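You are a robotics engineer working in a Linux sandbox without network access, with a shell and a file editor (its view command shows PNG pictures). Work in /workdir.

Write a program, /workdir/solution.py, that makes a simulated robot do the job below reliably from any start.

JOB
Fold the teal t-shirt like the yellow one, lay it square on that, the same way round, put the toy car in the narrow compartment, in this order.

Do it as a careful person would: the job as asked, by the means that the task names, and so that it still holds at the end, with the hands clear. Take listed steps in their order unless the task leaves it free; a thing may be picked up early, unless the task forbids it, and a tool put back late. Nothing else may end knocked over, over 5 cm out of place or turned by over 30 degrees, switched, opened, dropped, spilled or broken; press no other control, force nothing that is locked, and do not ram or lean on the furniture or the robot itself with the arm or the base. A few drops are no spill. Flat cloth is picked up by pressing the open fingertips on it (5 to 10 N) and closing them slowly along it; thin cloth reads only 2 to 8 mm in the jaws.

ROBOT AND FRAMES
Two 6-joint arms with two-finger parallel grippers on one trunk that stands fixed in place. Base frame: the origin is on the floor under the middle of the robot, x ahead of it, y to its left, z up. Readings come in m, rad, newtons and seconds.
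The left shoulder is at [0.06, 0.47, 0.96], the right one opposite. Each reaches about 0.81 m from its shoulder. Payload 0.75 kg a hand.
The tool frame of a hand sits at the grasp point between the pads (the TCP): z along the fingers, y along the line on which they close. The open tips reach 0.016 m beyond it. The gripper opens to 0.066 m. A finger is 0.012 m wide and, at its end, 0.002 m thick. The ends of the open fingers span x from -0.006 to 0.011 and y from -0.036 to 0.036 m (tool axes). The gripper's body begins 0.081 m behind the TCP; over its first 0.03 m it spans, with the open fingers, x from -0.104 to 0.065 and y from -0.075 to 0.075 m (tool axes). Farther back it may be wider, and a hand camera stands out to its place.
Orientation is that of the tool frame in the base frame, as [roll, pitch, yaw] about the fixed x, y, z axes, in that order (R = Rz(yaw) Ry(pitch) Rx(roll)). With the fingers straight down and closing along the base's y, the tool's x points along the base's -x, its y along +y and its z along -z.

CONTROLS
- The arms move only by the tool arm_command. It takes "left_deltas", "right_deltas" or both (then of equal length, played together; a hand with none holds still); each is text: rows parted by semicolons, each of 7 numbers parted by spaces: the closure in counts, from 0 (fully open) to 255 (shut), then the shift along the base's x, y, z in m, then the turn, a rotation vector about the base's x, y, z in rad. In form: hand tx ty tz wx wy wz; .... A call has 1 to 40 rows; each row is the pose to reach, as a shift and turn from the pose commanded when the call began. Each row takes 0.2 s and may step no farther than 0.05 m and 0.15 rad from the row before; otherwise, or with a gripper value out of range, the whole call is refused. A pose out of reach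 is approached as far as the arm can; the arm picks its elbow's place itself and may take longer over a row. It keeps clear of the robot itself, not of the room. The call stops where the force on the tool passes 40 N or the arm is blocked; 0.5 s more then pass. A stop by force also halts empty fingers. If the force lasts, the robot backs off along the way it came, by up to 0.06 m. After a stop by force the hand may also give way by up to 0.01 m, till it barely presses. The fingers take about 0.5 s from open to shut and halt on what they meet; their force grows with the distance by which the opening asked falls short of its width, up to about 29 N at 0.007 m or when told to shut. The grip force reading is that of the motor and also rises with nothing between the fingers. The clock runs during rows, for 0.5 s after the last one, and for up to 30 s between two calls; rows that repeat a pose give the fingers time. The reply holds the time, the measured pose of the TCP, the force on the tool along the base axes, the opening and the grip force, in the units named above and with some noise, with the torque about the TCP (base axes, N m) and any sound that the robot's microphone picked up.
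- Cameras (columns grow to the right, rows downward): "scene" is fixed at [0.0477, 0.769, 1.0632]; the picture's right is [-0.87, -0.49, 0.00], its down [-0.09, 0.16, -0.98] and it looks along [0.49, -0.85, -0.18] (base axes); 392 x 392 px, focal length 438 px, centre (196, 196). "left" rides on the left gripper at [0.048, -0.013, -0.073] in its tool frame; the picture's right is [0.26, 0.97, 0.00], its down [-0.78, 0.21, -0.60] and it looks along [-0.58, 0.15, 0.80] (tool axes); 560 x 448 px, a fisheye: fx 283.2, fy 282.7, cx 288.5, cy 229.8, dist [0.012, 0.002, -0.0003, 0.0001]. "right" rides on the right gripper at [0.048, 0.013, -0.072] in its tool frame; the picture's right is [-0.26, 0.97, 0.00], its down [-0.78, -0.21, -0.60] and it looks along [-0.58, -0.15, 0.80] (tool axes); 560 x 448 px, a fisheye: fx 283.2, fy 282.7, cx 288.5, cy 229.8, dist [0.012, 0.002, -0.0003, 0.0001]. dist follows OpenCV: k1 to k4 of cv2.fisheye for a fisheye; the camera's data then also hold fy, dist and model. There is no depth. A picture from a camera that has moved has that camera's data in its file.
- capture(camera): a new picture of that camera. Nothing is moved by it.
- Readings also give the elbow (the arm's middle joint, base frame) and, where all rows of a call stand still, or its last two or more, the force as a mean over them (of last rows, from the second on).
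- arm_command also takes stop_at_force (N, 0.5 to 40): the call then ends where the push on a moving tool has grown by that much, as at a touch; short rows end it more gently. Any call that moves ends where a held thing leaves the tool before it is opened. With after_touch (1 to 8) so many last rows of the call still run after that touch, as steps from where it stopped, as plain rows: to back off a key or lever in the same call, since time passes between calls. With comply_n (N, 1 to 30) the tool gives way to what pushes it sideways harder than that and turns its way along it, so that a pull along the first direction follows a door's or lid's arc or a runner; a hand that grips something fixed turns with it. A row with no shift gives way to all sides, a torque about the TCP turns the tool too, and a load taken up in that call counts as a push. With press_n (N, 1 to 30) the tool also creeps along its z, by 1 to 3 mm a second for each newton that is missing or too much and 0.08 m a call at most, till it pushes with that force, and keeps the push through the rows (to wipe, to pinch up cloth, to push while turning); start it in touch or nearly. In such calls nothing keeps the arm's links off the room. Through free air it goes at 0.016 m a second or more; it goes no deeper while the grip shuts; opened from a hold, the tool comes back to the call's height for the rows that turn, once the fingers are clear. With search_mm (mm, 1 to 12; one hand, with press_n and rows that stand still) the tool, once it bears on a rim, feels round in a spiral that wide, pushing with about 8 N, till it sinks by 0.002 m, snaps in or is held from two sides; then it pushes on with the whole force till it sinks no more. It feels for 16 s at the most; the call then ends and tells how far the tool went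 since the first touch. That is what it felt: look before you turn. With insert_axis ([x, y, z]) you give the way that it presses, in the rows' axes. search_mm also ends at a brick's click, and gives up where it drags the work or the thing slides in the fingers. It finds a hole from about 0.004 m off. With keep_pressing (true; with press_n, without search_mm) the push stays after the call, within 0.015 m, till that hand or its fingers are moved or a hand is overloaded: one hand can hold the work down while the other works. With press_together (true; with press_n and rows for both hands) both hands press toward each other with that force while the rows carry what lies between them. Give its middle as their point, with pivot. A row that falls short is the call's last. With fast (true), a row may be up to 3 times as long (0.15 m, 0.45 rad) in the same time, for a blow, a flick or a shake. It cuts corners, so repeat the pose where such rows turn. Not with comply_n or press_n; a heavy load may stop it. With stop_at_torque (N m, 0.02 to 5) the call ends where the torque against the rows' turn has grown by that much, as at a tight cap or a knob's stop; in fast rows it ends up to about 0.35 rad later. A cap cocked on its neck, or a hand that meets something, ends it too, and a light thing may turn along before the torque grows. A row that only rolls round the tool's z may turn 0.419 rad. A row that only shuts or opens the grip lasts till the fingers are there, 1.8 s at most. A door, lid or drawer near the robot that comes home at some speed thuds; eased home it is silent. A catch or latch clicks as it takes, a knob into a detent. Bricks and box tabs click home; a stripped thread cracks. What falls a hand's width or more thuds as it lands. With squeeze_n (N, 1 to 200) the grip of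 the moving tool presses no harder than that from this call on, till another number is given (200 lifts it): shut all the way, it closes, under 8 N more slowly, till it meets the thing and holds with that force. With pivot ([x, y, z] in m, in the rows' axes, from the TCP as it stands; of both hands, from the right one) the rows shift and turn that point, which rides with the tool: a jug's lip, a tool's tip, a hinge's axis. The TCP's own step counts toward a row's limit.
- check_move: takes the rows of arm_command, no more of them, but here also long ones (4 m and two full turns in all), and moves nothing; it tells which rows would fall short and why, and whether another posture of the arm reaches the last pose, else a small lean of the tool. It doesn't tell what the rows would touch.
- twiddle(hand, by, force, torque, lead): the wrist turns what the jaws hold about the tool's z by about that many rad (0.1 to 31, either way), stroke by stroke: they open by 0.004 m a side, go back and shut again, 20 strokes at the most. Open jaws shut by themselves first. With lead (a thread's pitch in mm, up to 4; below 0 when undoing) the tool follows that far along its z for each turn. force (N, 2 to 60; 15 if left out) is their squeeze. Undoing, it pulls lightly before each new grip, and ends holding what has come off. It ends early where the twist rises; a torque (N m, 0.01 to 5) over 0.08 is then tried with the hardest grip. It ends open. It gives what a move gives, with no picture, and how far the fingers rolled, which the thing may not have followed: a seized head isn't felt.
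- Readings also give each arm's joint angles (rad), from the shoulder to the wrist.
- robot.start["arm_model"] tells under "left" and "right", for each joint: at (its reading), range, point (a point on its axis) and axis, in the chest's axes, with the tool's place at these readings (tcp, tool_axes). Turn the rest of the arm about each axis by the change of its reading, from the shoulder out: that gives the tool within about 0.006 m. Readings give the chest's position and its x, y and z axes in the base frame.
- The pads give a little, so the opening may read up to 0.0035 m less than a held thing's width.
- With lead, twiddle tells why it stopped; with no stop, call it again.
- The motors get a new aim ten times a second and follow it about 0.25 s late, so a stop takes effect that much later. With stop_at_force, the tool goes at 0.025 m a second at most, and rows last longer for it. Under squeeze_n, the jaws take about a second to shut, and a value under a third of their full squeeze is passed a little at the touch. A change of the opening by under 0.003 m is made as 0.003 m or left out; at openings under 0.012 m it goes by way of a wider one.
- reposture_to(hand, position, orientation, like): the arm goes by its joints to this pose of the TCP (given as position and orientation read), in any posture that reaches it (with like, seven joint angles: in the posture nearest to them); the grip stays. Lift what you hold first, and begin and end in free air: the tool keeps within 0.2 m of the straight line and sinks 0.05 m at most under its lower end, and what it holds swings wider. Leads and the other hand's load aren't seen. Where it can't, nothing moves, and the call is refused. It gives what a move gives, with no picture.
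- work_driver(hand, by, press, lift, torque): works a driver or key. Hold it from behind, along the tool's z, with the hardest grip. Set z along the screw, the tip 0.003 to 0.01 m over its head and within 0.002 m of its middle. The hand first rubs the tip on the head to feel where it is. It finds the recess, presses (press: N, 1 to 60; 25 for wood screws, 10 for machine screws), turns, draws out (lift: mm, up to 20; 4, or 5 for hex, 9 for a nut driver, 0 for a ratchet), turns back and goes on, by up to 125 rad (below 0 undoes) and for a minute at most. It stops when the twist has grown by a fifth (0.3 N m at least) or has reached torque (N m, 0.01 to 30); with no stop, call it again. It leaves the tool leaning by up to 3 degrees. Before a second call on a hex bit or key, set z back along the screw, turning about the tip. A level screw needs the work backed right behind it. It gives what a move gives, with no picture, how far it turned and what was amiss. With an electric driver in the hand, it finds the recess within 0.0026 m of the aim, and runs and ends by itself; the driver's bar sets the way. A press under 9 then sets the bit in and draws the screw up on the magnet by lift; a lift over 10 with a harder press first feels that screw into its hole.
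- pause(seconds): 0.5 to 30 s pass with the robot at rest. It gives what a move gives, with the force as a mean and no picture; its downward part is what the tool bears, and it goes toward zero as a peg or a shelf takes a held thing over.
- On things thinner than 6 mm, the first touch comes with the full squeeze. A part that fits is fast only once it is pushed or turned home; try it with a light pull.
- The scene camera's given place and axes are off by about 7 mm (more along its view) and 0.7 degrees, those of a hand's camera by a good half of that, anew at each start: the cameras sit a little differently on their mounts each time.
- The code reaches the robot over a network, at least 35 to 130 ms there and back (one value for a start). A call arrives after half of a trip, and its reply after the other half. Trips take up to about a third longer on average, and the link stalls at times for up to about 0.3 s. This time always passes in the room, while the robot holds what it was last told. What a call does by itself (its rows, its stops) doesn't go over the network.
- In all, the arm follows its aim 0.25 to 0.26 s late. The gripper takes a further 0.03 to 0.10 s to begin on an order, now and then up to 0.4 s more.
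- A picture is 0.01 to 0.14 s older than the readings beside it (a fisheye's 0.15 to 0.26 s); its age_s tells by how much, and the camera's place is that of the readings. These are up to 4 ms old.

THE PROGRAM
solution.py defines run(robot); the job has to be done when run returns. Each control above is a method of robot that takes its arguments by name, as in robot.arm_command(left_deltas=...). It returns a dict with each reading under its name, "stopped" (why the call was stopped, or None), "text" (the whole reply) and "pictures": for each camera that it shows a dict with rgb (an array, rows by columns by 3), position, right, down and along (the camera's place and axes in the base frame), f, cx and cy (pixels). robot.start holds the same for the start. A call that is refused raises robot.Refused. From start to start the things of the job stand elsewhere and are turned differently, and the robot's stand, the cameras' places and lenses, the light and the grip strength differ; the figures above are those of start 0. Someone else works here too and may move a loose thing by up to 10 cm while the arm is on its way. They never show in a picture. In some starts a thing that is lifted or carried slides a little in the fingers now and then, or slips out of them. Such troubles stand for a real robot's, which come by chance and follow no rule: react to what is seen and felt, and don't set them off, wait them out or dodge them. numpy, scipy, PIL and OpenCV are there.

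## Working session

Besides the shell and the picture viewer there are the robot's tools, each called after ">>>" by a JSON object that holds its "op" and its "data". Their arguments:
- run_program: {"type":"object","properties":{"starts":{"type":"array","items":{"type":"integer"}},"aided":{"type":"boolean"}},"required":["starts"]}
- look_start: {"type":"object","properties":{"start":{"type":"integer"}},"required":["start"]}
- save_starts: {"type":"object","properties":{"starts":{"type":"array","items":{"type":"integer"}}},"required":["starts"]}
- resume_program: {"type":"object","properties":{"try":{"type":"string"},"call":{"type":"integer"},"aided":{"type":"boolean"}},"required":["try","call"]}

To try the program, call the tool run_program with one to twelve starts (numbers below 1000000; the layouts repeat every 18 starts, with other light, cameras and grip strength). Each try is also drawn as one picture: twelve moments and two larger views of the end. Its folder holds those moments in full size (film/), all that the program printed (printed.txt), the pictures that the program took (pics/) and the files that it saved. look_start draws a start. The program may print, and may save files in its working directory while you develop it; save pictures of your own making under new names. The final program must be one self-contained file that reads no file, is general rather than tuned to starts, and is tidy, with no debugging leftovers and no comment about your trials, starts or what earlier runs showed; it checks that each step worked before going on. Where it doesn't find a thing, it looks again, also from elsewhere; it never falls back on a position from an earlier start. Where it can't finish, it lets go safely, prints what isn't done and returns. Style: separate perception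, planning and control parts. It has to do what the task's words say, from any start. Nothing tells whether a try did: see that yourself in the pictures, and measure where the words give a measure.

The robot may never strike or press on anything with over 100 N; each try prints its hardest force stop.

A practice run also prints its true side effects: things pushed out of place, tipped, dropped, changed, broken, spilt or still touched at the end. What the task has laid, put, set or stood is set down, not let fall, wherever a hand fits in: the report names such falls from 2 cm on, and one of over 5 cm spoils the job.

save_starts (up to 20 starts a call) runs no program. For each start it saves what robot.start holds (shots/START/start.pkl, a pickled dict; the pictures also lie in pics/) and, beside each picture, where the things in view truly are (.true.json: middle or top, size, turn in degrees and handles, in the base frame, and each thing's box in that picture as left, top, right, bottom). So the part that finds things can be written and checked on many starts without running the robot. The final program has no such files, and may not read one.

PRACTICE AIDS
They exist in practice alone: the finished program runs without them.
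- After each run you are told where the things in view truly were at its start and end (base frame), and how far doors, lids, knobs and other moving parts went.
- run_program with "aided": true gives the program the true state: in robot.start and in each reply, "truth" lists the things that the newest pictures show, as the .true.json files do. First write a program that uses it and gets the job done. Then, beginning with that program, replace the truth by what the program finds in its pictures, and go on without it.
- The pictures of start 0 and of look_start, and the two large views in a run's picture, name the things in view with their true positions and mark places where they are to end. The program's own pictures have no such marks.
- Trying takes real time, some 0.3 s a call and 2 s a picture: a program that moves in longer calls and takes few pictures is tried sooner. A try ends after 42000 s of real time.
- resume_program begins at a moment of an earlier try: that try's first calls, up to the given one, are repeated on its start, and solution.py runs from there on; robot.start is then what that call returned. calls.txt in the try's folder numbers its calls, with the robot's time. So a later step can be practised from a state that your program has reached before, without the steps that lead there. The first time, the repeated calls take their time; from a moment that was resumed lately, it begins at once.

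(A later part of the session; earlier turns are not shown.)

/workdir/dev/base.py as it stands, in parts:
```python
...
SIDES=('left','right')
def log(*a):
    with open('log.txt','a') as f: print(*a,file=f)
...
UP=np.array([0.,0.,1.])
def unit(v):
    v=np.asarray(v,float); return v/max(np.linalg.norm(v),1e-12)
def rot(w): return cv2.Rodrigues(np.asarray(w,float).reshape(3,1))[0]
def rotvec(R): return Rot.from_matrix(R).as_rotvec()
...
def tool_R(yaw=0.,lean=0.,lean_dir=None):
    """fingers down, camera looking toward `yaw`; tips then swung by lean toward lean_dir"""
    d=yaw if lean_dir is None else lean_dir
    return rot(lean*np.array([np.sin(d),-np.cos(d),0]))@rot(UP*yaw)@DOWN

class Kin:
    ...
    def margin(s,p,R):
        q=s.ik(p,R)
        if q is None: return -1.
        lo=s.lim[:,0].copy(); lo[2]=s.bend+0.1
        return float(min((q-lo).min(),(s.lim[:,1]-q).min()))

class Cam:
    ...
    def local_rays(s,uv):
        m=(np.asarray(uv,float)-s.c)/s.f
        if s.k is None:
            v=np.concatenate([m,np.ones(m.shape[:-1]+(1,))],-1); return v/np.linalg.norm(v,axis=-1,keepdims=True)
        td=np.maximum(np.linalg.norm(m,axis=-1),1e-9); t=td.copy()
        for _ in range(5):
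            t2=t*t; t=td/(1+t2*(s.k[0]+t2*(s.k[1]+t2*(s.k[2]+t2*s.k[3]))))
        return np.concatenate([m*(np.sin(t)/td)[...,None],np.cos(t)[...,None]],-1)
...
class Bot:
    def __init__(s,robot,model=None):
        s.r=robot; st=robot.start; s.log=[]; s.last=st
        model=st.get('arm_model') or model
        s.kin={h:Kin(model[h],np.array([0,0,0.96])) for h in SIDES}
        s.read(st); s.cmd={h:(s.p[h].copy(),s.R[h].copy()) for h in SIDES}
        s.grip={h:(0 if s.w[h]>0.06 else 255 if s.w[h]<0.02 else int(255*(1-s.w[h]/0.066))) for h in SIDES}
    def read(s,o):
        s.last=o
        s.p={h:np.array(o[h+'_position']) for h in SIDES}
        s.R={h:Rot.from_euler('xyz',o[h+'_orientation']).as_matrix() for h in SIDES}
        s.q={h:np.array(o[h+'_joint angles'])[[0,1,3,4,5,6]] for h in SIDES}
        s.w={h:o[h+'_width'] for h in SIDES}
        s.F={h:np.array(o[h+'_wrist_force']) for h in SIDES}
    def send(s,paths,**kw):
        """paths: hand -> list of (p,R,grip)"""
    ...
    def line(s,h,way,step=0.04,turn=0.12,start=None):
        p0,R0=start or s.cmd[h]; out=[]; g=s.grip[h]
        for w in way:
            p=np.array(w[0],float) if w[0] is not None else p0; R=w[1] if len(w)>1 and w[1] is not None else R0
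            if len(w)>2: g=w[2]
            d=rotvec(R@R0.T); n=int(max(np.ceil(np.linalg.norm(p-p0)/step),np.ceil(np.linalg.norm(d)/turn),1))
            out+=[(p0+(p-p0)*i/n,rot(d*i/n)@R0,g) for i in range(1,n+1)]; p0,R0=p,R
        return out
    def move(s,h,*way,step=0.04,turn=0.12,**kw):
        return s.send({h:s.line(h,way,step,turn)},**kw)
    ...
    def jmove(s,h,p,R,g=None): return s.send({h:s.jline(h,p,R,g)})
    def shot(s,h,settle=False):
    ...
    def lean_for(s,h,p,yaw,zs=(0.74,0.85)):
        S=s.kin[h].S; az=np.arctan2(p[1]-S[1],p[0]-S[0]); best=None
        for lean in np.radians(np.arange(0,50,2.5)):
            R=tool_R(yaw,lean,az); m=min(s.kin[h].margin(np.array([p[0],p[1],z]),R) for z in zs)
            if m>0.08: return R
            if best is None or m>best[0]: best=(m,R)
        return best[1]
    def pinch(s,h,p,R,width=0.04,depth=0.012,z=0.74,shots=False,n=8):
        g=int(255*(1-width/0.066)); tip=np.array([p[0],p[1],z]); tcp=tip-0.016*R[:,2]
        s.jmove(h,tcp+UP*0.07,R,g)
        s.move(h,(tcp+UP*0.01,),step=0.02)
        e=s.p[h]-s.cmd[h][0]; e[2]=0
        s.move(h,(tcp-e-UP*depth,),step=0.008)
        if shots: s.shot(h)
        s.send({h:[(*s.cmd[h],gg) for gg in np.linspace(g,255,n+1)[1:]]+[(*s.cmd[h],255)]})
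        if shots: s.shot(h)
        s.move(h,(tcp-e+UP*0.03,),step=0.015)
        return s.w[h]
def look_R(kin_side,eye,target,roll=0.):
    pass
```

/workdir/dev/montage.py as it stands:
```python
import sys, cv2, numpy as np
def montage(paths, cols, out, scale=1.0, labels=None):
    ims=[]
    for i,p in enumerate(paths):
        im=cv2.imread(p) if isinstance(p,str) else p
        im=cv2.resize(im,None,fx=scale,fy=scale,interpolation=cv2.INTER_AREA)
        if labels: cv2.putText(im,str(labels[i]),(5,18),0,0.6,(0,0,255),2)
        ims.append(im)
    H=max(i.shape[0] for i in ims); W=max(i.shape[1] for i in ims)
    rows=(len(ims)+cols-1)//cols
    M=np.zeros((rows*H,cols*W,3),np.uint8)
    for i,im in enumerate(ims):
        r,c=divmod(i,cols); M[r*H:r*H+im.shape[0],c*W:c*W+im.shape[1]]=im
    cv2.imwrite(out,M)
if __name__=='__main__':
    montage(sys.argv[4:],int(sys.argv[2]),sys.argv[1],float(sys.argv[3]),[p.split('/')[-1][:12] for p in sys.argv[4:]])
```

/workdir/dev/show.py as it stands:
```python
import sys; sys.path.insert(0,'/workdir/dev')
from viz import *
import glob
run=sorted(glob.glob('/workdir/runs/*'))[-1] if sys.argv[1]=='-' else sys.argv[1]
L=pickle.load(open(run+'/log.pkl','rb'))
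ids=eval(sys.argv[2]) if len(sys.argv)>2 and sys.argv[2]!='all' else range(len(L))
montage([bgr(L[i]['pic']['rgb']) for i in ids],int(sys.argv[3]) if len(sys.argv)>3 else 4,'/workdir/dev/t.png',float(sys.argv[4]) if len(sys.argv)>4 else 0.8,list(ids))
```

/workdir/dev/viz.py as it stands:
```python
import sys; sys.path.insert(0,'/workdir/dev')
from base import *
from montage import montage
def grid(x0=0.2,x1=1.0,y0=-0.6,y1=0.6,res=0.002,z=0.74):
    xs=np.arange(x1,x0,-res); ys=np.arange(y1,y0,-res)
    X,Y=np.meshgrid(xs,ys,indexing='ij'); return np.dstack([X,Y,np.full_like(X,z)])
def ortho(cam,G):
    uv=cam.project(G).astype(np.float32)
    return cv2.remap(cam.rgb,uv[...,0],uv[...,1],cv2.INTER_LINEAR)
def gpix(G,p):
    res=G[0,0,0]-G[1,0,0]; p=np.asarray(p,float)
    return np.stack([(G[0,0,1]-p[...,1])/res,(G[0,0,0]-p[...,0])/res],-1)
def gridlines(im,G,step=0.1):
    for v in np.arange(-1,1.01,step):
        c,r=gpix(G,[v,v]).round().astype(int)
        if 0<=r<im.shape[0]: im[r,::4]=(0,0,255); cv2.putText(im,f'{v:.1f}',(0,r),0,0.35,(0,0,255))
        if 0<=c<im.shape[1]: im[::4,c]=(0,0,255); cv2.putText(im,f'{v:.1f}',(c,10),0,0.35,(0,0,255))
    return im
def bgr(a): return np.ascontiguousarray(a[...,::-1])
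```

View /workdir/dev/t.png

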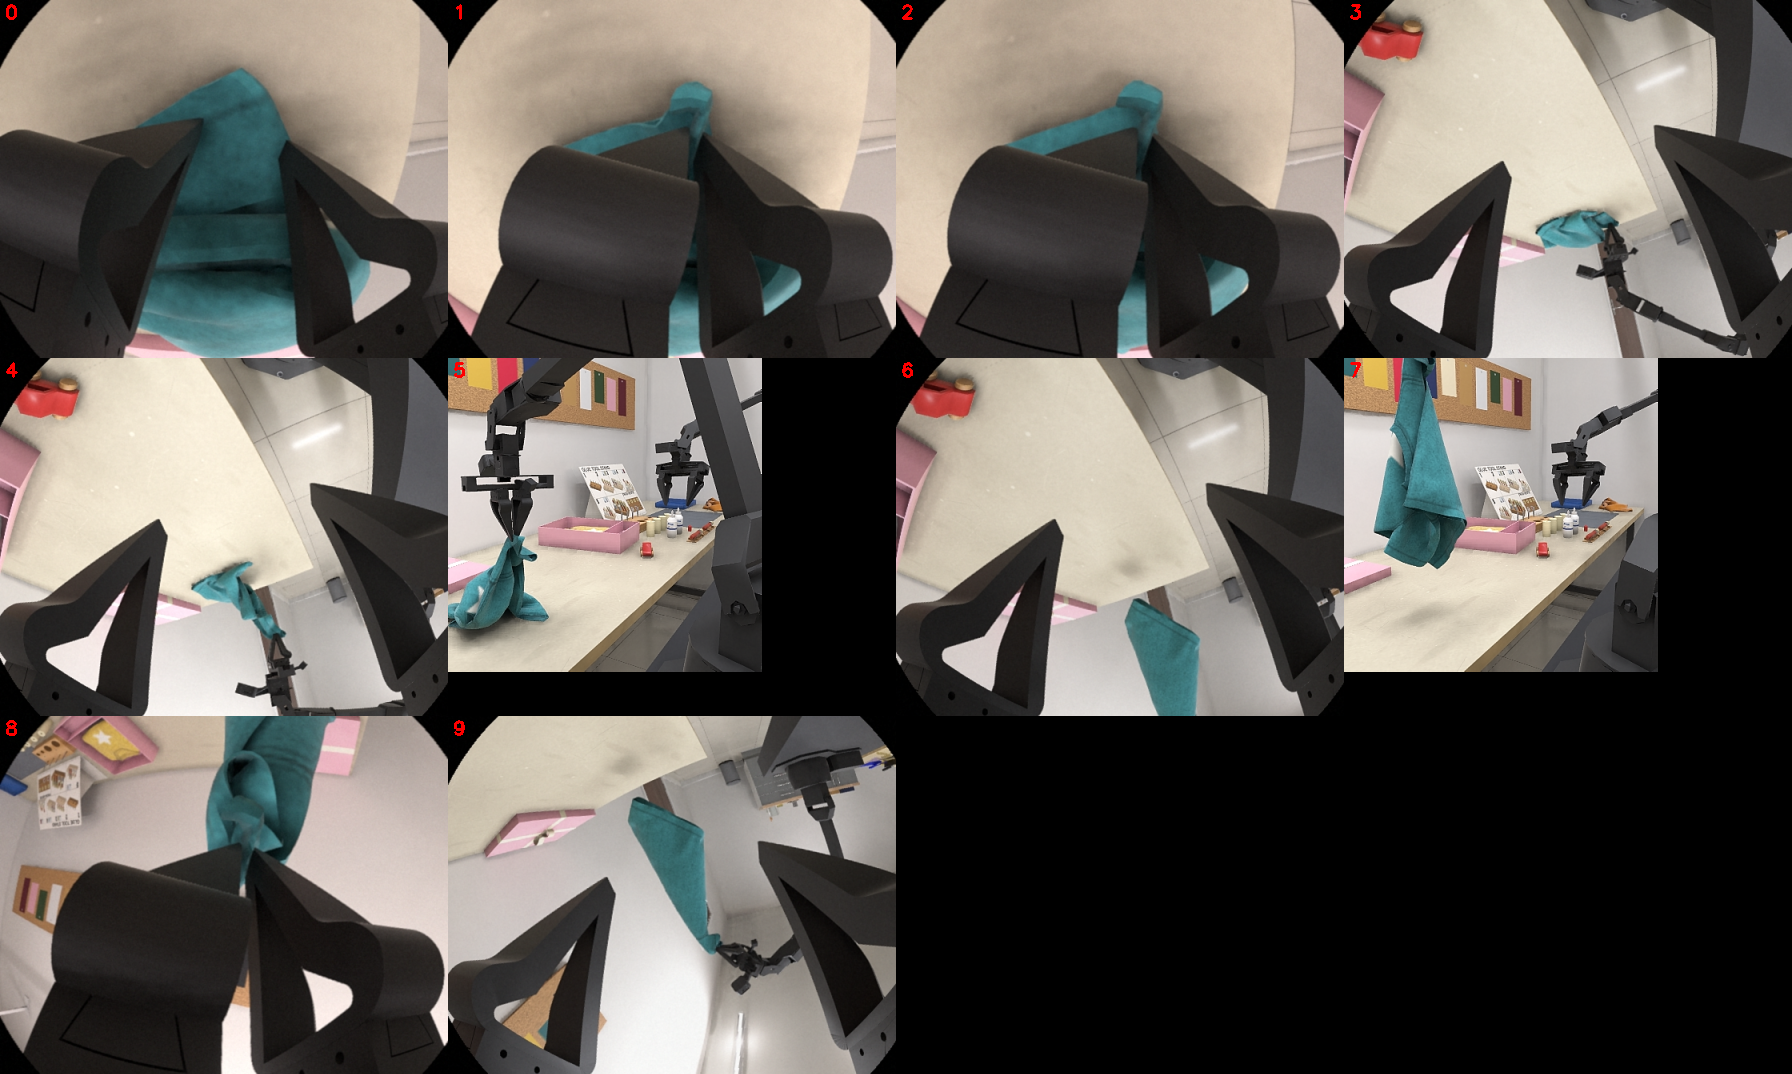

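```bash
cd /workdir; python3 - <<'E'
s=open('dev/base.py').read()
s=s.replace("model=st.get('arm_model') or model","model=st.get('arm_model') or pickle.load(open('/workdir/shots/0/start.pkl','rb'))['arm_model']")
s=s.replace("s.send({h:[(*s.cmd[h],gg) for gg in np.linspace(g,255,n+1)[1:]]+[(*s.cmd[h],255)]})",
 "p0,R0=s.cmd[h]; s.send({h:[(p0-UP*0.0002*(i+1),R0,gg) for i,gg in enumerate(np.linspace(g,255,n+1)[1:])]+[(p0-UP*0.0002*n,R0,255)]})")
open('dev/base.py','w').write(s)
E
cat > solution.py <<'E'
import sys; sys.path.insert(0,'/workdir/dev')
from base import *
def run(robot):
    b=Bot(robot); d=np.radians
    log(list(robot.start.keys()))
    b.jmove('right',[0.3,-0.25,1.05],tool_R(d(30)))
    b.move('left',([0.47,0.03,1.2],tool_R(d(-45),d(55))),step=0.03)
    b.move('left',([0.47,0.03,1.15],),([0.46,0.2,0.95],tool_R(d(-60),d(10),d(-30))),([0.46,0.38,0.79],tool_R(d(-90))),step=0.03)
    b.shot('scene')
    b.jmove('right',[0.42,0.0,0.98],tool_R(d(60),d(15)))
    b.shot('right',True)
    b.jmove('right',[0.42,0.0,0.88],tool_R(d(60),d(15)))
    b.shot('right',True)
    b.shot('left')
E
```

```text
(no output)
```

>>> {"op": "resume_program", "data": {"try": "005_start0", "call": 21, "aided": true}}

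```text
start 0: the program ran to its end; ended at 43 s after 11 calls; force stops 0; side effects: gift tee is still touched; picture: runs/006_start0/film.png
truly, at the start (base frame, m): teal t-shirt middle [0.573, 0.34, 0.762], its own corners (two of the hem, then the upper outer ends) [[0.488, 0.322, 0.742], [0.578, 0.256, 0.741], [0.635, 0.278, 0.741], [0.464, 0.392, 0.741]], the middle of its top edge [0.634, 0.346, 0.742], 26% lying open; toy car middle [0.475, -0.253, 0.759], turned 115.0 degrees
truly, at the end (base frame, m): teal t-shirt middle [0.462, 0.166, 0.758], its own corners (two of the hem, then the upper outer ends) [[0.469, 0.157, 0.741], [0.455, -0.015, 0.742], [0.483, 0.042, 0.741], [0.454, 0.409, 0.79]], the middle of its top edge [0.47, 0.198, 0.742], 42% lying open; toy car middle [0.475, -0.253, 0.759], turned 115.0 degrees; pink gift box middle [0.721, -0.301, 0.774], turned -82.0 degrees; pink lid middle [0.865, 0.29, 0.765], turned 2.0 degrees
```

```bash
cd /workdir; cat $(ls -d runs/* | tail -1)/log.txt | cut -c1-220; python3 dev/show.py - all 2 1.3
```

```text
['stopped', 'text', 'time_s', 'left_position', 'left_orientation', 'left_wrist_force', 'left_ft_torque', 'left_width', 'left_finger_force', 'left_joint angles', 'left_elbow', 'right_position', 'right_orientation', 'right
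  t=30.4 (26s) right p=[ 0.3018 -0.2499  1.0494] e=[ 1.8  0.1 -0.6] eR=[-1.1  0.1  1. ] w=0.0659 gf=0.0 F=[ 1.4  0.6 -7.2] 
  t=33.0 (17s) left p=[0.4631 0.0359 1.2012] e=[-6.9  5.9  1.2] eR=[-0.2 -0.2  0.3] w=0.004 gf=4.2 F=[-12.1  13.3 -10.2] 
  t=37.5 (30s) left p=[0.4533 0.3819 0.8034] e=[-6.7  1.9 13.4] eR=[-2.1  0.2 -0.1] w=0.004 gf=4.2 F=[ 3.4 -2.4  5.6] 
  shot 0 scene truth [[0.469, 0.156, 0.741], [0.455, -0.015, 0.742], [0.483, 0.042, 0.741], [0.454, 0.408, 0.79]] [0.47, 0.197, 0.742] 0.42 0.799
  t=39.5 (14s) right p=[ 0.4196 -0.0055  0.9851] e=[-0.4 -5.5  5.1] eR=[-0.7 -0.6  0.3] w=0.0659 gf=0.1 F=[-12.5 -16.3  -4.7] 
  shot 1 right truth [[0.469, 0.157, 0.741], [0.455, -0.015, 0.742], [0.483, 0.042, 0.741], [0.454, 0.409, 0.79]] [0.47, 0.198, 0.742] 0.42 0.798
  t=41.8 (9s) right p=[ 0.4199 -0.0025  0.8901] e=[-0.1 -2.5 10.1] eR=[ 0.  -1.2  0.8] w=0.0659 gf=0.0 F=[1.2 2.6 5.2] 
  shot 2 right truth [[0.469, 0.157, 0.741], [0.455, -0.015, 0.742], [0.483, 0.042, 0.741], [0.454, 0.409, 0.79]] [0.47, 0.198, 0.742] 0.42 0.798
  shot 3 left truth [[0.469, 0.157, 0.741], [0.455, -0.015, 0.742], [0.483, 0.042, 0.741], [0.454, 0.409, 0.79]] [0.47, 0.198, 0.742] 0.42 0.798
```

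View /workdir/dev/t.png

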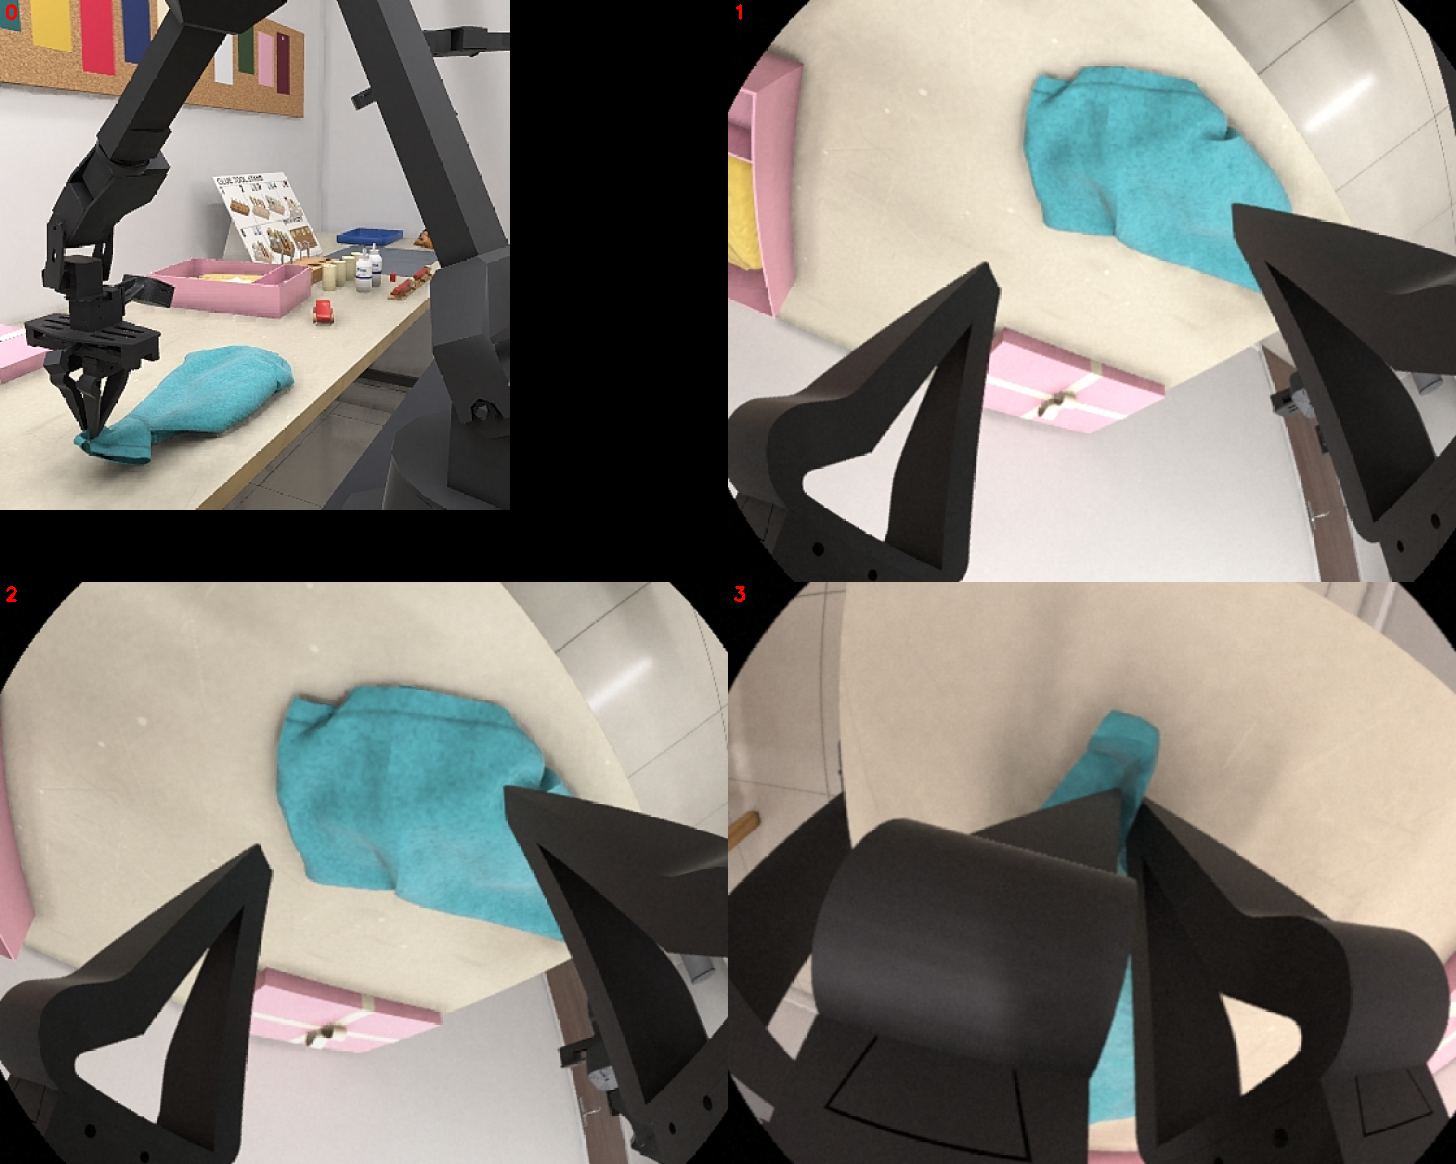

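```bash
cd /workdir; cat runs/006_start0/calls.txt | tail -3; cat > solution.py <<'E'
import sys; sys.path.insert(0,'/workdir/dev')
from base import *
def both(b,L,R,step=0.03,**kw):
    P={}
    for h,way in (('left',L),('right',R)): P[h]=[]
    cur={h:b.cmd[h] for h in SIDES}
    for wl,wr in zip(L,R):
        n=max(len(b.line(h,[w],step,start=cur[h])) for h,w in (('left',wl),('right',wr)))
        for h,w in (('left',wl),('right',wr)):
            p0,R0=cur[h]; p=np.array(w[0],float); R1=w[1] if len(w)>1 else R0; dd=rotvec(R1@R0.T)
            P[h]+=[(p0+(p-p0)*i/n,rot(dd*i/n)@R0,b.grip[h]) for i in range(1,n+1)]; cur[h]=(p,R1)
            log('margin',h,round(b.kin[h].margin(p,R1),2))
    return b.send(P,**kw)
def run(robot):
    b=Bot(robot); d=np.radians
    c=np.array([0.455,-0.015,0.74]); u=unit([0,1,0]); p=c+u*0.02
    R=b.lean_for('right',p,d(90))
    b.pinch('right',p,R,0.035,shots=True)
    az=d(45)
    both(b,[([0.5,0.36,1.05],tool_R(d(-90),d(20),d(-30)))],[([0.5,-0.02,1.05],tool_R(d(90),d(35),az))])
    b.shot('scene')
    both(b,[([0.58,0.33,1.03],),([0.58,0.33,0.97],),([0.37,0.33,0.8],tool_R(d(-90)))],[([0.58,-0.05,1.03],tool_R(d(90),d(40),az)),([0.58,-0.05,0.97],),([0.37,-0.05,0.8],tool_R(d(90),d(10),az))])
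    b.shot('scene')
    b.move('right',(None,None,120)); b.move('right',([0.37,-0.08,0.88],None,0))
    b.jmove('right',[0.5,0.02,1.0],tool_R(d(45),d(25)))
    b.shot('right',True)
E
```

```text
30 42.8 s pause
31 42.8 s capture
32 42.9 s capture
```

>>> {"op": "resume_program", "data": {"try": "006_start0", "call": 32, "aided": true}}

```text
start 0: the program crashed; ended at 61 s after 13 calls; force stops 0; side effects: gift tee is still touched; picture: runs/007_start0/film.png
truly, at the start (base frame, m): teal t-shirt middle [0.573, 0.34, 0.762], its own corners (two of the hem, then the upper outer ends) [[0.488, 0.322, 0.742], [0.578, 0.256, 0.741], [0.635, 0.278, 0.741], [0.464, 0.392, 0.741]], the middle of its top edge [0.634, 0.346, 0.742], 26% lying open; toy car middle [0.475, -0.253, 0.759], turned 115.0 degrees
truly, at the end (base frame, m): teal t-shirt middle [0.467, 0.141, 0.752], its own corners (two of the hem, then the upper outer ends) [[0.521, 0.105, 0.743], [0.395, -0.046, 0.742], [0.571, 0.04, 0.741], [0.371, 0.359, 0.785]], the middle of its top edge [0.551, 0.253, 0.742], 59% lying open; toy car middle [0.475, -0.253, 0.759], turned 115.0 degrees; pink gift box middle [0.721, -0.301, 0.774], turned -82.0 degrees; folded yellow t-shirt middle [0.754, -0.296, 0.774], turned -82.0 degrees
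Traceback (most recent call last):
  File "solution.py", line 25, in run
    b.jmove('right',[0.5,0.02,1.0],tool_R(d(45),d(25)))
    ~~~~~~~^^^^^^^^^^^^^^^^^^^^^^^^^^^^^^^^^^^^^^^^^^^^
  File "/workdir/dev/base.py", line 128, in jmove
    def jmove(s,h,p,R,g=None): return s.send({h:s.jline(h,p,R,g)})
                                                ~~~~~~~^^^^^^^^^
  File "/workdir/dev/base.py", line 122, in jline
    assert q1 is not None and k.margin(np.array(p,float),R)>0,('reach',h,p,q1)
           ^^^^^^^^^^^^^^^^^^^^^^^^^^^^^^^^^^^^^^^^^^^^^^^^^^
AssertionError: ('reach', 'right', [0.5, 0.02, 1.0], None)
```

```bash
cd /workdir; cat $(ls -d runs/* | tail -1)/log.txt | cut -c1-220; python3 dev/show.py - all 3 1.0
```

```text
  t=44.2 (12s) right p=[0.449  0.0015 0.8217] e=[-3.8 -0.8 -3.9] eR=[-0.1  0.6 -0.2] w=0.035 gf=0.0 F=[-15.6 -17.4   0.3] 
  t=45.6 (12s) right p=[0.4503 0.0034 0.7653] e=[-2.5  1.1 -0.3] eR=[-0.   0.4 -0.1] w=0.035 gf=0.1 F=[1.2 2.  4. ] 
  t=46.7 (12s) right p=[0.4555 0.0077 0.7635] e=[ 0.2  6.4 19.9] eR=[ 1.4 -0.7 -0. ] w=0.0352 gf=0.3 F=[-12.3 -10.8  18.8] 
  shot 0 right truth [[0.469, 0.157, 0.741], [0.459, -0.009, 0.741], [0.483, 0.043, 0.741], [0.454, 0.409, 0.79]] [0.47, 0.198, 0.742] 0.41 0.799
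  t=51.1 (36s) right p=[0.4584 0.0096 0.762 ] e=[ 3.1  8.3 20. ] eR=[ 2.1 -1.1  0.5] w=0.0023 gf=29.2 F=[-5.4 -4.6 16.7] 
  shot 1 right truth [[0.469, 0.158, 0.741], [0.462, -0.004, 0.74], [0.483, 0.043, 0.741], [0.454, 0.409, 0.79]] [0.47, 0.198, 0.742] 0.4 0.799
  t=52.3 (11s) right p=[ 0.4504 -0.0007  0.7627] e=[ -4.9  -2.  -22.9] eR=[-0.8  1.5  0.2] w=0.0021 gf=28.8 F=[11.4 14.7 -4.6] 
margin left 1.01
margin right 0.55
  t=54.8 (19s) left p=[0.4991 0.3601 1.0286] e=[ -0.9   0.1 -21.4] eR=[ 0.9  2.6 -0.3] w=0.004 gf=4.4 F=[ 5.8 -0.5 -2.8] 
  t=54.8 (19s) right p=[ 0.5014 -0.0159  1.0169] e=[  1.4   4.1 -33.1] eR=[-1.9  2.4  0.3] w=0.0019 gf=28.4 F=[ 0.2  0.9 -7.3] 
  shot 2 scene truth [[0.476, 0.138, 0.807], [0.504, -0.009, 0.974], [0.486, 0.075, 0.741], [0.503, 0.385, 1.012]] [0.521, 0.282, 0.819] 0.22 1.023
margin left 0.82
margin right 0.43
margin left 0.8
margin right 0.51
margin left 0.92
margin right 0.55
  t=58.5 (29s) left p=[0.3693 0.3322 0.7973] e=[-0.7  2.2 -2.7] eR=[ 0.5  0.5 -0.1] w=0.004 gf=3.9 F=[ 6.5 -2.1  0.8] 
  t=58.5 (29s) right p=[ 0.3733 -0.0491  0.8026] e=[3.3 0.9 2.6] eR=[ 0.6 -0.2  0.2] w=0.0017 gf=29.3 F=[1.3 0.8 3. ] 
  shot 3 scene truth [[0.522, 0.105, 0.743], [0.39, -0.05, 0.756], [0.571, 0.04, 0.741], [0.371, 0.36, 0.785]] [0.552, 0.253, 0.742] 0.58 0.793
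  t=59.5 (6s) right p=[ 0.3717 -0.0494  0.8007] e=[1.7 0.6 0.7] eR=[0.3 0.  0.1] w=0.0348 gf=0.1 F=[-0.4 -0.7  2.4] 
  t=60.7 (6s) right p=[ 0.369  -0.0791  0.8613] e=[ -1.    0.9 -18.7] eR=[-1.4  1.3  0.1] w=0.0657 gf=0.0 F=[ 9.  12.5 -3.1] 
```

View /workdir/dev/t.png

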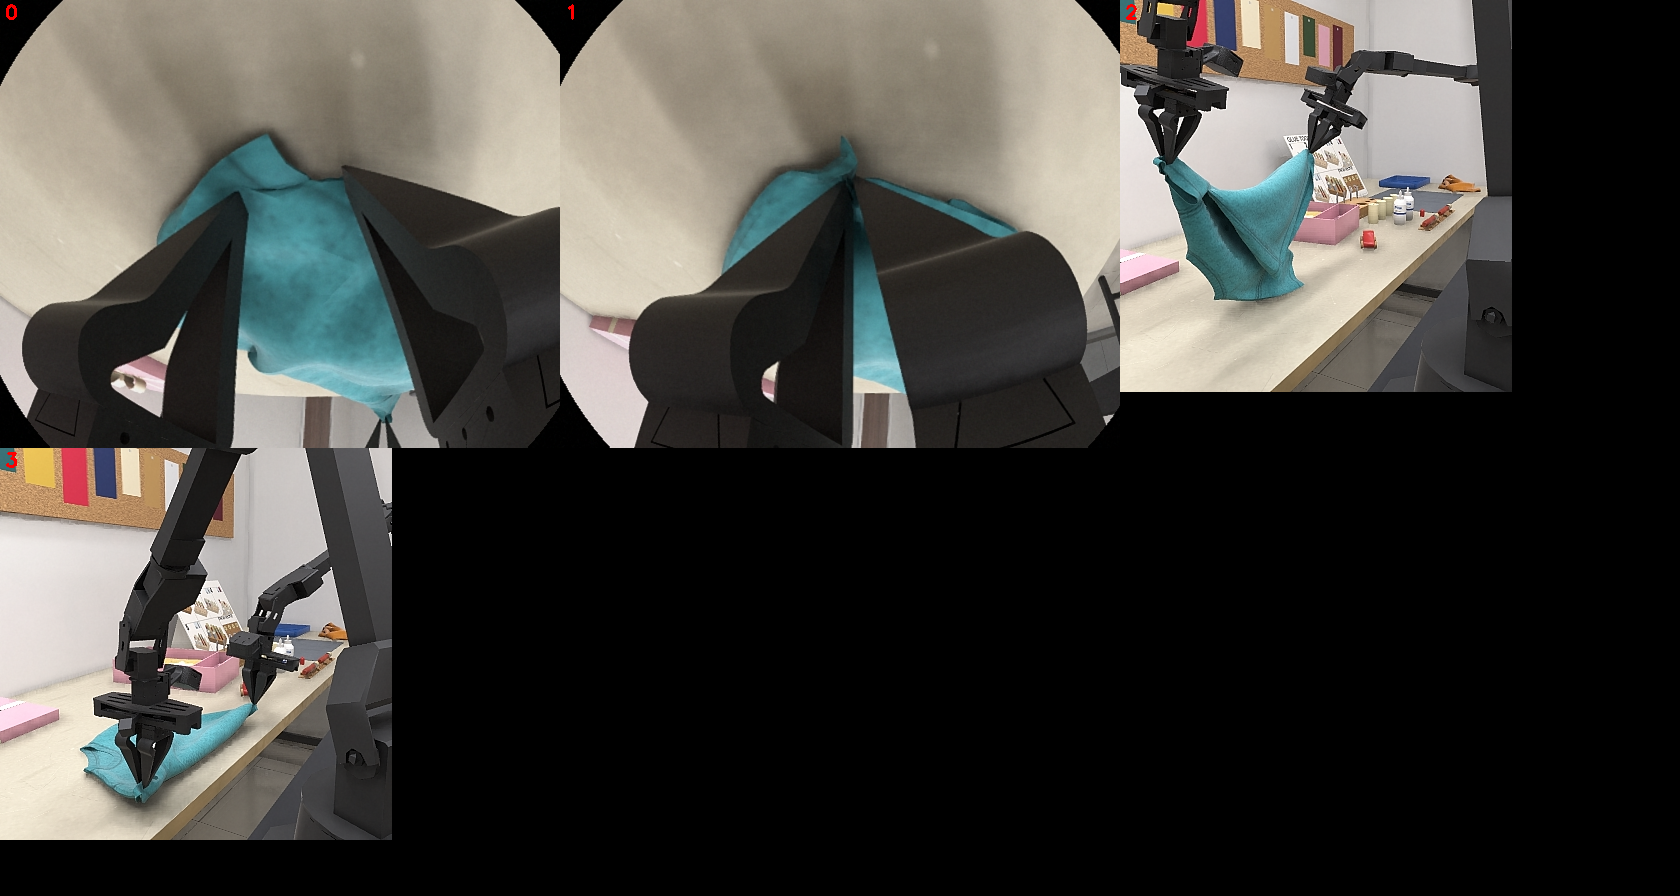

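```bash
cd /workdir; ls runs; tail -4 runs/007_start0/calls.txt; python3 - <<'E'
s=open('dev/base.py').read()
if 'def both' not in s:
    s=s.replace("def look_R(kin_side,eye,target,roll=0.):\n    pass\n",'''    def both(b,L,R,step=0.03,**kw):
        P={h:[] for h in SIDES}; cur={h:b.cmd[h] for h in SIDES}
        for wl,wr in zip(L,R):
            n=max(len(b.line(h,[w],step,start=cur[h])) for h,w in (('left',wl),('right',wr)))
            for h,w in (('left',wl),('right',wr)):
                p0,R0=cur[h]; p=np.array(w[0],float); R1=w[1] if len(w)>1 else R0; dd=rotvec(R1@R0.T)
                P[h]+=[(p0+(p-p0)*i/n,rot(dd*i/n)@R0,b.grip[h]) for i in range(1,n+1)]; cur[h]=(p,R1)
                m=b.kin[h].margin(p,R1)
                if m<0.02: log('LOW margin',h,p,round(m,2))
        return b.send(P,**kw)
    def fit(s,h,p,yaw):
        p=np.array(p,float); return (p,s.lean_for(h,p,yaw,zs=(p[2],)))
''')
    s=s.replace("np.arange(0,50,2.5)","np.arange(0,50 if min(zs)<0.85 else 90,2.5)")
    open('dev/base.py','w').write(s)
E
cat > solution.py <<'E'
import sys; sys.path.insert(0,'/workdir/dev')
from base import *
def run(robot):
    b=Bot(robot); d=np.radians
    b.jmove('right',*b.fit('right',[0.48,0.0,0.95],d(45)))
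    b.shot('right')
    t=b.log[-1]['truth'][0]; c=np.array(t['own_corners'][2]); n=np.array(t['neck'])
    u=unit((n-c)*[1,1,0]); p=c+u*0.02+np.array([-0.012,0,0])
    R=b.lean_for('right',p,np.arctan2(u[1],u[0]))
    b.pinch('right',p,R,0.035,shots=True)
    L=lambda *p: b.fit('left',p,d(-90)); Rr=lambda *p: b.fit('right',p,d(90))
    b.both([L(0.45,0.36,0.9),L(0.45,0.34,1.15)],[Rr(0.48,-0.03,0.9),Rr(0.45,-0.08,1.15)])
    b.shot('scene',True); b.shot('left')
E
```

```text
002_start1
003_start0
004_start0
004_start5
004_start9
005_start0
006_start0
007_start0
42 58.5 s arm_command
43 58.6 s capture
44 59.5 s arm_command
45 60.7 s arm_command
```

>>> {"op": "resume_program", "data": {"try": "007_start0", "call": 45, "aided": true}}

```text
start 0: the program ran to its end; ended at 80 s after 13 calls; force stops 0; side effects: gift tee is still touched; picture: runs/008_start0/film.png
truly, at the start (base frame, m): teal t-shirt middle [0.573, 0.34, 0.762], its own corners (two of the hem, then the upper outer ends) [[0.488, 0.322, 0.742], [0.578, 0.256, 0.741], [0.635, 0.278, 0.741], [0.464, 0.392, 0.741]], the middle of its top edge [0.634, 0.346, 0.742], 26% lying open; toy car middle [0.475, -0.253, 0.759], turned 115.0 degrees
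truly, at the end (base frame, m): teal t-shirt middle [0.451, 0.098, 1.066], its own corners (two of the hem, then the upper outer ends) [[0.453, 0.191, 0.899], [0.444, -0.057, 0.919], [0.456, -0.091, 1.06], [0.451, 0.36, 1.136]], the middle of its top edge [0.471, 0.129, 1.049], 15% lying open; toy car middle [0.475, -0.253, 0.759], turned 115.0 degrees
```

```bash
cd /workdir; cat $(ls -d runs/* | tail -1)/log.txt | cut -c1-200; python3 dev/show.py - all 3 1.0
```

```text
  t=62.4 (10s) right p=[0.4794 0.0008 0.962 ] e=[-0.6  0.8 12. ] eR=[-0.6 -1.5  0.1] w=0.0657 gf=0.0 F=[-15.5 -17.5  -4.7] 
  shot 0 right truth [[0.521, 0.105, 0.743], [0.395, -0.046, 0.742], [0.571, 0.04, 0.741], [0.371, 0.36, 0.785]] [0.551, 0.253, 0.742] 0.59 0.793
  t=64.6 (13s) right p=[0.5483 0.0519 0.8361] e=[-0.8  0.6 15.3] eR=[ 1.3 -0.6  0.2] w=0.0348 gf=0.1 F=[2.4 2.7 3.9] 
  t=65.8 (7s) right p=[0.5458 0.0496 0.7731] e=[-3.3 -1.7 12.3] eR=[ 0.8 -0.3  0.5] w=0.0348 gf=0.0 F=[-15.3 -12.8   6.7] 
  t=66.9 (8s) right p=[0.5538 0.0569 0.7717] e=[ 1.5  3.9 32.9] eR=[ 2.5 -1.6  0.5] w=0.034 gf=0.0 F=[-11.4 -11.1  14.5] 
  shot 1 right truth [[0.521, 0.108, 0.744], [0.404, -0.042, 0.742], [0.573, 0.044, 0.741], [0.371, 0.359, 0.785]] [0.55, 0.256, 0.742] 0.58 0.793
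  t=74.1 (47s) right p=[0.5525 0.0563 0.7637] e=[ 0.2  3.3 26.5] eR=[ 2.3 -1.5  0.8] w=0.0021 gf=12.4 F=[-12.8 -10.   10.5] 
  shot 2 right truth [[0.523, 0.108, 0.743], [0.409, -0.041, 0.742], [0.579, 0.044, 0.741], [0.371, 0.36, 0.785]] [0.55, 0.256, 0.742] 0.59 0.793
  t=75.3 (9s) right p=[0.5468 0.0491 0.7656] e=[ -5.5  -3.9 -15.2] eR=[-0.   0.8  0.7] w=0.0021 gf=12.3 F=[16.  15.9 -9.5] 
  t=78.8 (42s) left p=[0.4493 0.3337 1.1473] e=[-0.7 -6.3 -2.7] eR=[-0.6  0.1 -0.8] w=0.004 gf=4.9 F=[-16.1   2.  -13.5] 
  t=78.8 (42s) right p=[ 0.4468 -0.0697  1.1631] e=[-3.2 10.3 13.1] eR=[ 1.6 -0.5  1.2] w=0.0021 gf=12.6 F=[-13.   -7.4 -10.3] 
  shot 3 scene truth [[0.454, 0.191, 0.899], [0.443, -0.057, 0.919], [0.456, -0.091, 1.06], [0.451, 0.36, 1.136]] [0.471, 0.129, 1.049] 0.15 1.149
  shot 4 left truth [[0.453, 0.191, 0.899], [0.444, -0.057, 0.919], [0.456, -0.091, 1.06], [0.451, 0.36, 1.136]] [0.471, 0.129, 1.049] 0.15 1.149
```

View /workdir/dev/t.png

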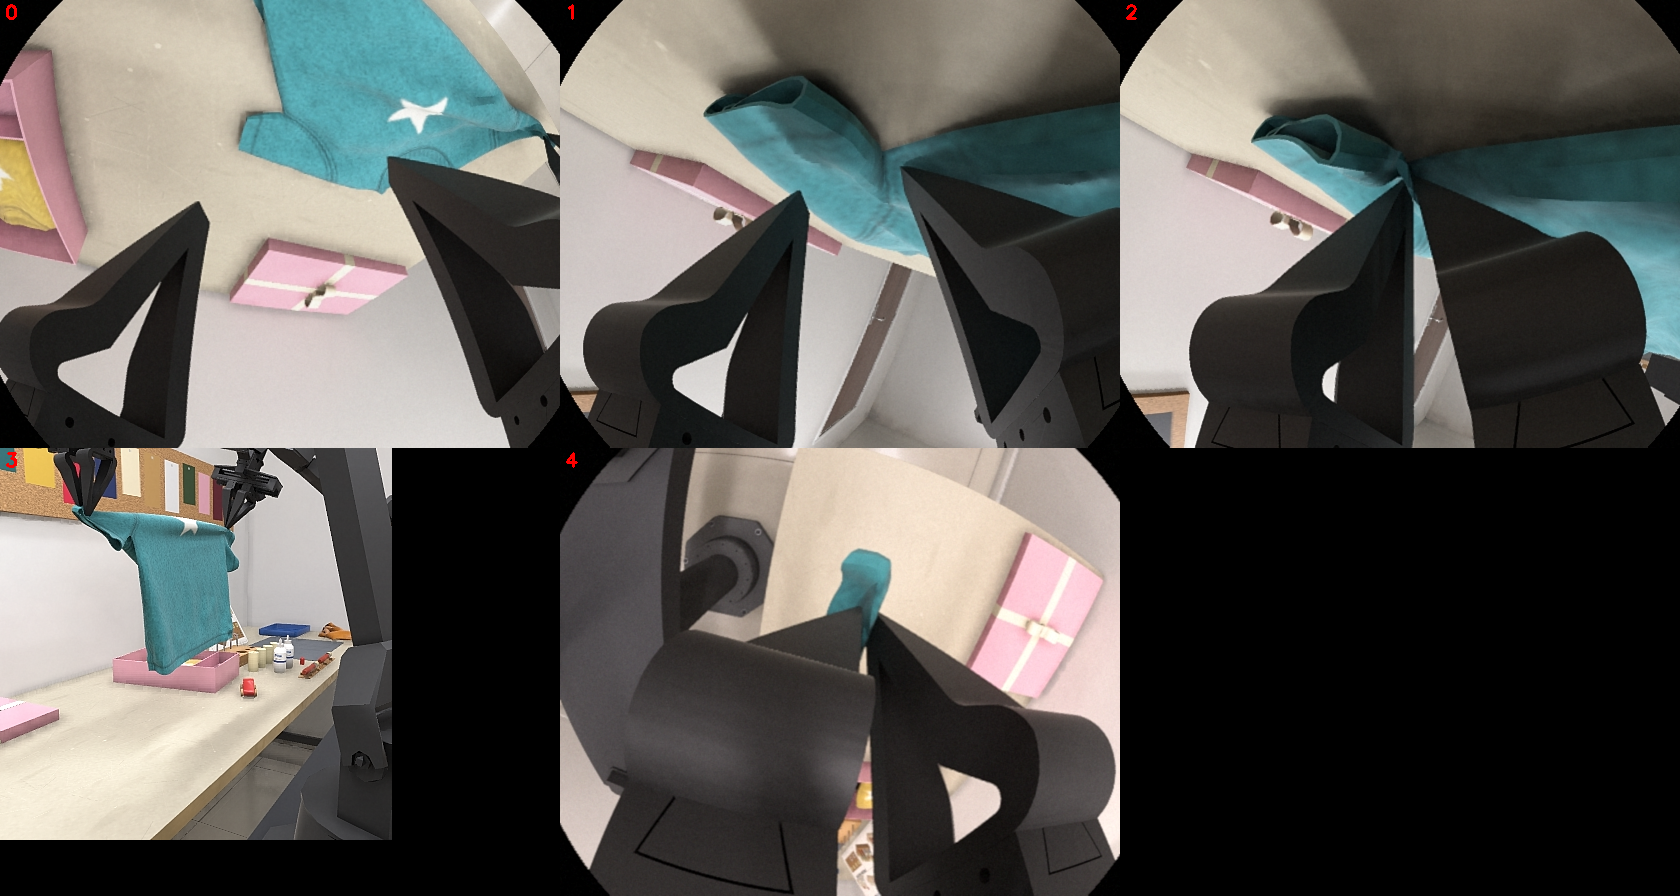

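```bash
cd /workdir; cat > dev/lines.py <<'E'
import sys; sys.path.insert(0,'/workdir/dev')
from viz import *
from scipy.optimize import least_squares
def edge_chains(cam):
    """straight 3D lines in the picture: list of (normal in camera frame, rays, pixels)"""
    g=cv2.GaussianBlur(cam.rgb.astype(np.float32),(0,0),1.2)
    l=np.log(g+12)
    gx=cv2.Sobel(l,cv2.CV_32F,1,0)/8; gy=cv2.Sobel(l,cv2.CV_32F,0,1)/8
    k=np.argmax(gx*gx+gy*gy,2)[...,None]; gx=np.take_along_axis(gx,k,2)[...,0]; gy=np.take_along_axis(gy,k,2)[...,0]
    mag=np.hypot(gx,gy)
    e=cv2.Canny((gx*10000).astype(np.int16),(gy*10000).astype(np.int16),70,130,L2gradient=True)>0
    dark=cv2.dilate((g.max(2)<62).astype(np.uint8),np.ones((9,9)))>0
    e&=~dark; e[:4]=e[-4:]=0; e[:,:4]=e[:,-4:]=0
    v,u=np.nonzero(e); n=np.stack([gx[v,u],gy[v,u]],1)/mag[v,u,None]; P=np.stack([u,v],1).astype(np.float32)
    s=lambda Q: cv2.remap(mag,Q[:,0:1].astype(np.float32),Q[:,1:2].astype(np.float32),cv2.INTER_LINEAR)[:,0]
    a,b,c=s(P-n),mag[v,u],s(P+n); P=P+n*np.clip((a-c)/(2*(a-2*b+c)-1e-9),-0.7,0.7)[:,None]+0.5
    r=cam.local_rays(P); t=np.stack([-n[:,1],n[:,0]],1); N=np.cross(r,cam.local_rays(P+t)); N/=np.linalg.norm(N,axis=1,keepdims=True)
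    free=np.ones(len(P),bool); out=[]
    for i in np.argsort(-b):
        if not free[i]: continue
        sel=free&(N@N[i]>0.985)&(np.abs(r@N[i])<0.004+0.06*np.linalg.norm(r-r[i],axis=1))&(r@r[i]>np.cos(0.08))
        free[i]=False
        if sel.sum()<12: continue
        for it in range(8):
            m=np.linalg.svd(r[sel],full_matrices=False)[2][2]; m*=np.sign(m@N[i])
            ok=(free|sel)&(N@m>0.97)&(np.abs(r@m)<0.003)
            ang=np.arctan2(r@np.cross(m,r[i]),r@r[i]); idx=np.nonzero(ok)[0]
            if len(idx)<12: break
            idx=idx[np.argsort(ang[idx])]; grp=np.r_[0,np.cumsum(np.diff(ang[idx])>0.04)]
            idx=idx[grp==grp[np.argmin(np.abs(ang[idx]))]]
            new=np.zeros(len(P),bool); new[idx]=True
            if new.sum()<12 or (new==sel).all(): break
            sel=new
        free&=~sel
        if sel.sum()>=30:
            o=np.argsort(ang[sel]); out.append((m,r[sel][o],P[sel][o]))
    return out
def manhattan(cam,L):
    def res(w,sel):
        R=rot(w)@cam.R; return np.array([(R@L[i][0])[a]*wt for i,a,wt in sel])
    w=np.zeros(3)
    for tol in (0.12,0.06,0.03,0.02):
        R=rot(w)@cam.R; sel=[]
        for i,(m,r,P) in enumerate(L):
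            e=np.abs(R@m); a=np.argmin(e); ln=np.linalg.norm(r[0]-r[-1])
            if e[a]<tol and np.sort(e)[1]>0.15: sel.append((i,a,min(ln,0.6)/0.3))
        if len(sel)<3: return None,None,[]
        o=least_squares(lambda x:np.r_[res(x,sel),x*0.02],w,loss='cauchy',f_scale=tol/6); w=o.x
    return w,np.sqrt(np.diag(np.linalg.inv(o.jac.T@o.jac)))*0.004,sel
if __name__=='__main__':
    L=pickle.load(open(sys.argv[1]+'/log.pkl','rb')); ims=[]
    for i,rec in enumerate(L):
        cam=Cam(rec['pic']); ls=edge_chains(cam); w,sd,sel=manhattan(cam,ls)
        im=bgr(cam.rgb)
        for m,r,P in ls: cv2.polylines(im,[P.round().astype(np.int32)],False,(0,255,255),1)
        for k,a,_ in sel: cv2.polylines(im,[ls[k][2].round().astype(np.int32)],False,[(0,0,255),(0,255,0),(255,0,0)][a],2)
        ims.append(im)
        if w is not None and sd.max()<0.02: print(i,rec['side'],rec['q'].round(1),'tool',np.degrees(rec['R'].T@w).round(1),'sd',np.degrees(sd).round(1),len(sel))
    ids=[0,2,4,6,10,17,19,21]
    montage([ims[i] for i in ids],4,'/workdir/dev/t.png',0.8,ids)
E
time python3 dev/lines.py runs/004_start0
```

```text
0 left [ 0.5 -0.   1.3  0.   1.9  0.5] tool [-3.6 -1.2 -1.4] sd [0.3 0.4 0.3] 31
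1 left [ 0.5 -0.   1.3  0.   1.9  0.5] tool [ 0.1 -4.9  1. ] sd [0.4 0.1 0.1] 17
2 left [0.6 0.4 0.9 0.  1.8 0.1] tool [-2.5  0.4 -1.5] sd [0.4 0.2 0.1] 14
3 left [0.4 0.4 1.2 0.  1.8 0.4] tool [-2.7 -0.4 -1.6] sd [0.3 0.2 0.1] 18
4 left [ 0.4  0.4  0.9  0.   1.7 -1.2] tool [-1.8  3.4 -0.3] sd [0.2 0.5 0.1] 20
5 left [ 0.3  0.3  1.2 -0.   1.3  2.5] tool [ 1.7 -2.3 -0.1] sd [0.4 0.2 0.1] 23
6 left [ 0.1  0.1  1.6 -0.   1.4  1.1] tool [-1.7 -3.1 -0.2] sd [0.2 0.3 0.1] 22
7 left [ 0.8  0.6  1.3 -0.   1.3  1.2] tool [-1.3 -2.4 -0.3] sd [0.3 0.4 0.2] 11
8 left [ 0.6  0.7  1.3  0.   1.  -0.4] tool [-4.4 -0.1  0.9] sd [0.2 0.2 0.2] 13
9 left [0.8 0.9 0.7 0.  1.  0.8] tool [ 0.1 -2.1  3.9] sd [0.2 0.2 0.2] 16
10 left [ 0.7  0.2  1.9 -0.   1.1  0.7] tool [-3.2 -1.1  0.3] sd [0.2 0.3 0.2] 22
11 left [ 0.8  0.6  1.6 -0.   0.9  0.8] tool [-2.5 -1.1  0.4] sd [0.2 0.5 0.2] 14
12 left [ 0.8  0.7  1.6 -0.   0.8  0.7] tool [-2.4 -1.3  1.4] sd [0.2 1.  0.3] 5
13 left [0.7 1.  0.8 0.  1.3 1.5] tool [-1.5 -3.1 -0.2] sd [0.2 0.4 0.2] 9
14 left [0.7 1.1 0.8 0.  1.3 1.5] tool [-1.2 -3.2 -0. ] sd [0.2 0.4 0.3] 7
17 right [ 0.5 -0.   1.3  0.   1.9  0.5] tool [0.6 0.6 4.4] sd [0.2 0.4 0.3] 28
18 right [ 0.5 -0.   1.3  0.   1.9  0.5] tool [-0.   1.7  5.3] sd [0.4 0.2 0.2] 23
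19 right [0.6 0.4 0.9 0.  1.9 0.1] tool [0.6 0.7 4.7] sd [0.2 0.2 0.1] 26
20 right [0.4 0.4 1.2 0.  1.8 0.4] tool [0.3 0.9 4.7] sd [0.4 0.2 0.2] 26
21 right [ 0.4  0.4  0.9  0.   1.8 -1.2] tool [-0.4  0.3  4.7] sd [0.3 0.7 0.2] 14
22 right [ 0.2  0.3  1.2 -0.   1.3  2.5] tool [ 0.3 -0.6  4.5] sd [0.2 0.3 0.1] 29
23 right [0.  0.1 1.6 0.  1.4 1.1] tool [1.1 0.2 4.6] sd [0.2 0.2 0.1] 25
24 right [0.8 0.6 1.3 0.  1.3 1.2] tool [1.1 0.2 4.7] sd [0.3 0.2 0.2] 18
25 right [ 0.6  0.7  1.3  0.   1.  -0.4] tool [0.7 1.2 7.1] sd [0.2 0.2 0.4] 14
26 right [0.8 1.  0.7 0.  1.  0.7] tool [ 2.9 -2.   6.3] sd [0.2 0.3 0.3] 17
27 right [0.6 0.2 1.9 0.  1.1 0.6] tool [1.2 0.9 4.9] sd [0.3 0.2 0.2] 25
real	0m30.262s
user	0m30.138s
sys	0m0.260s
```

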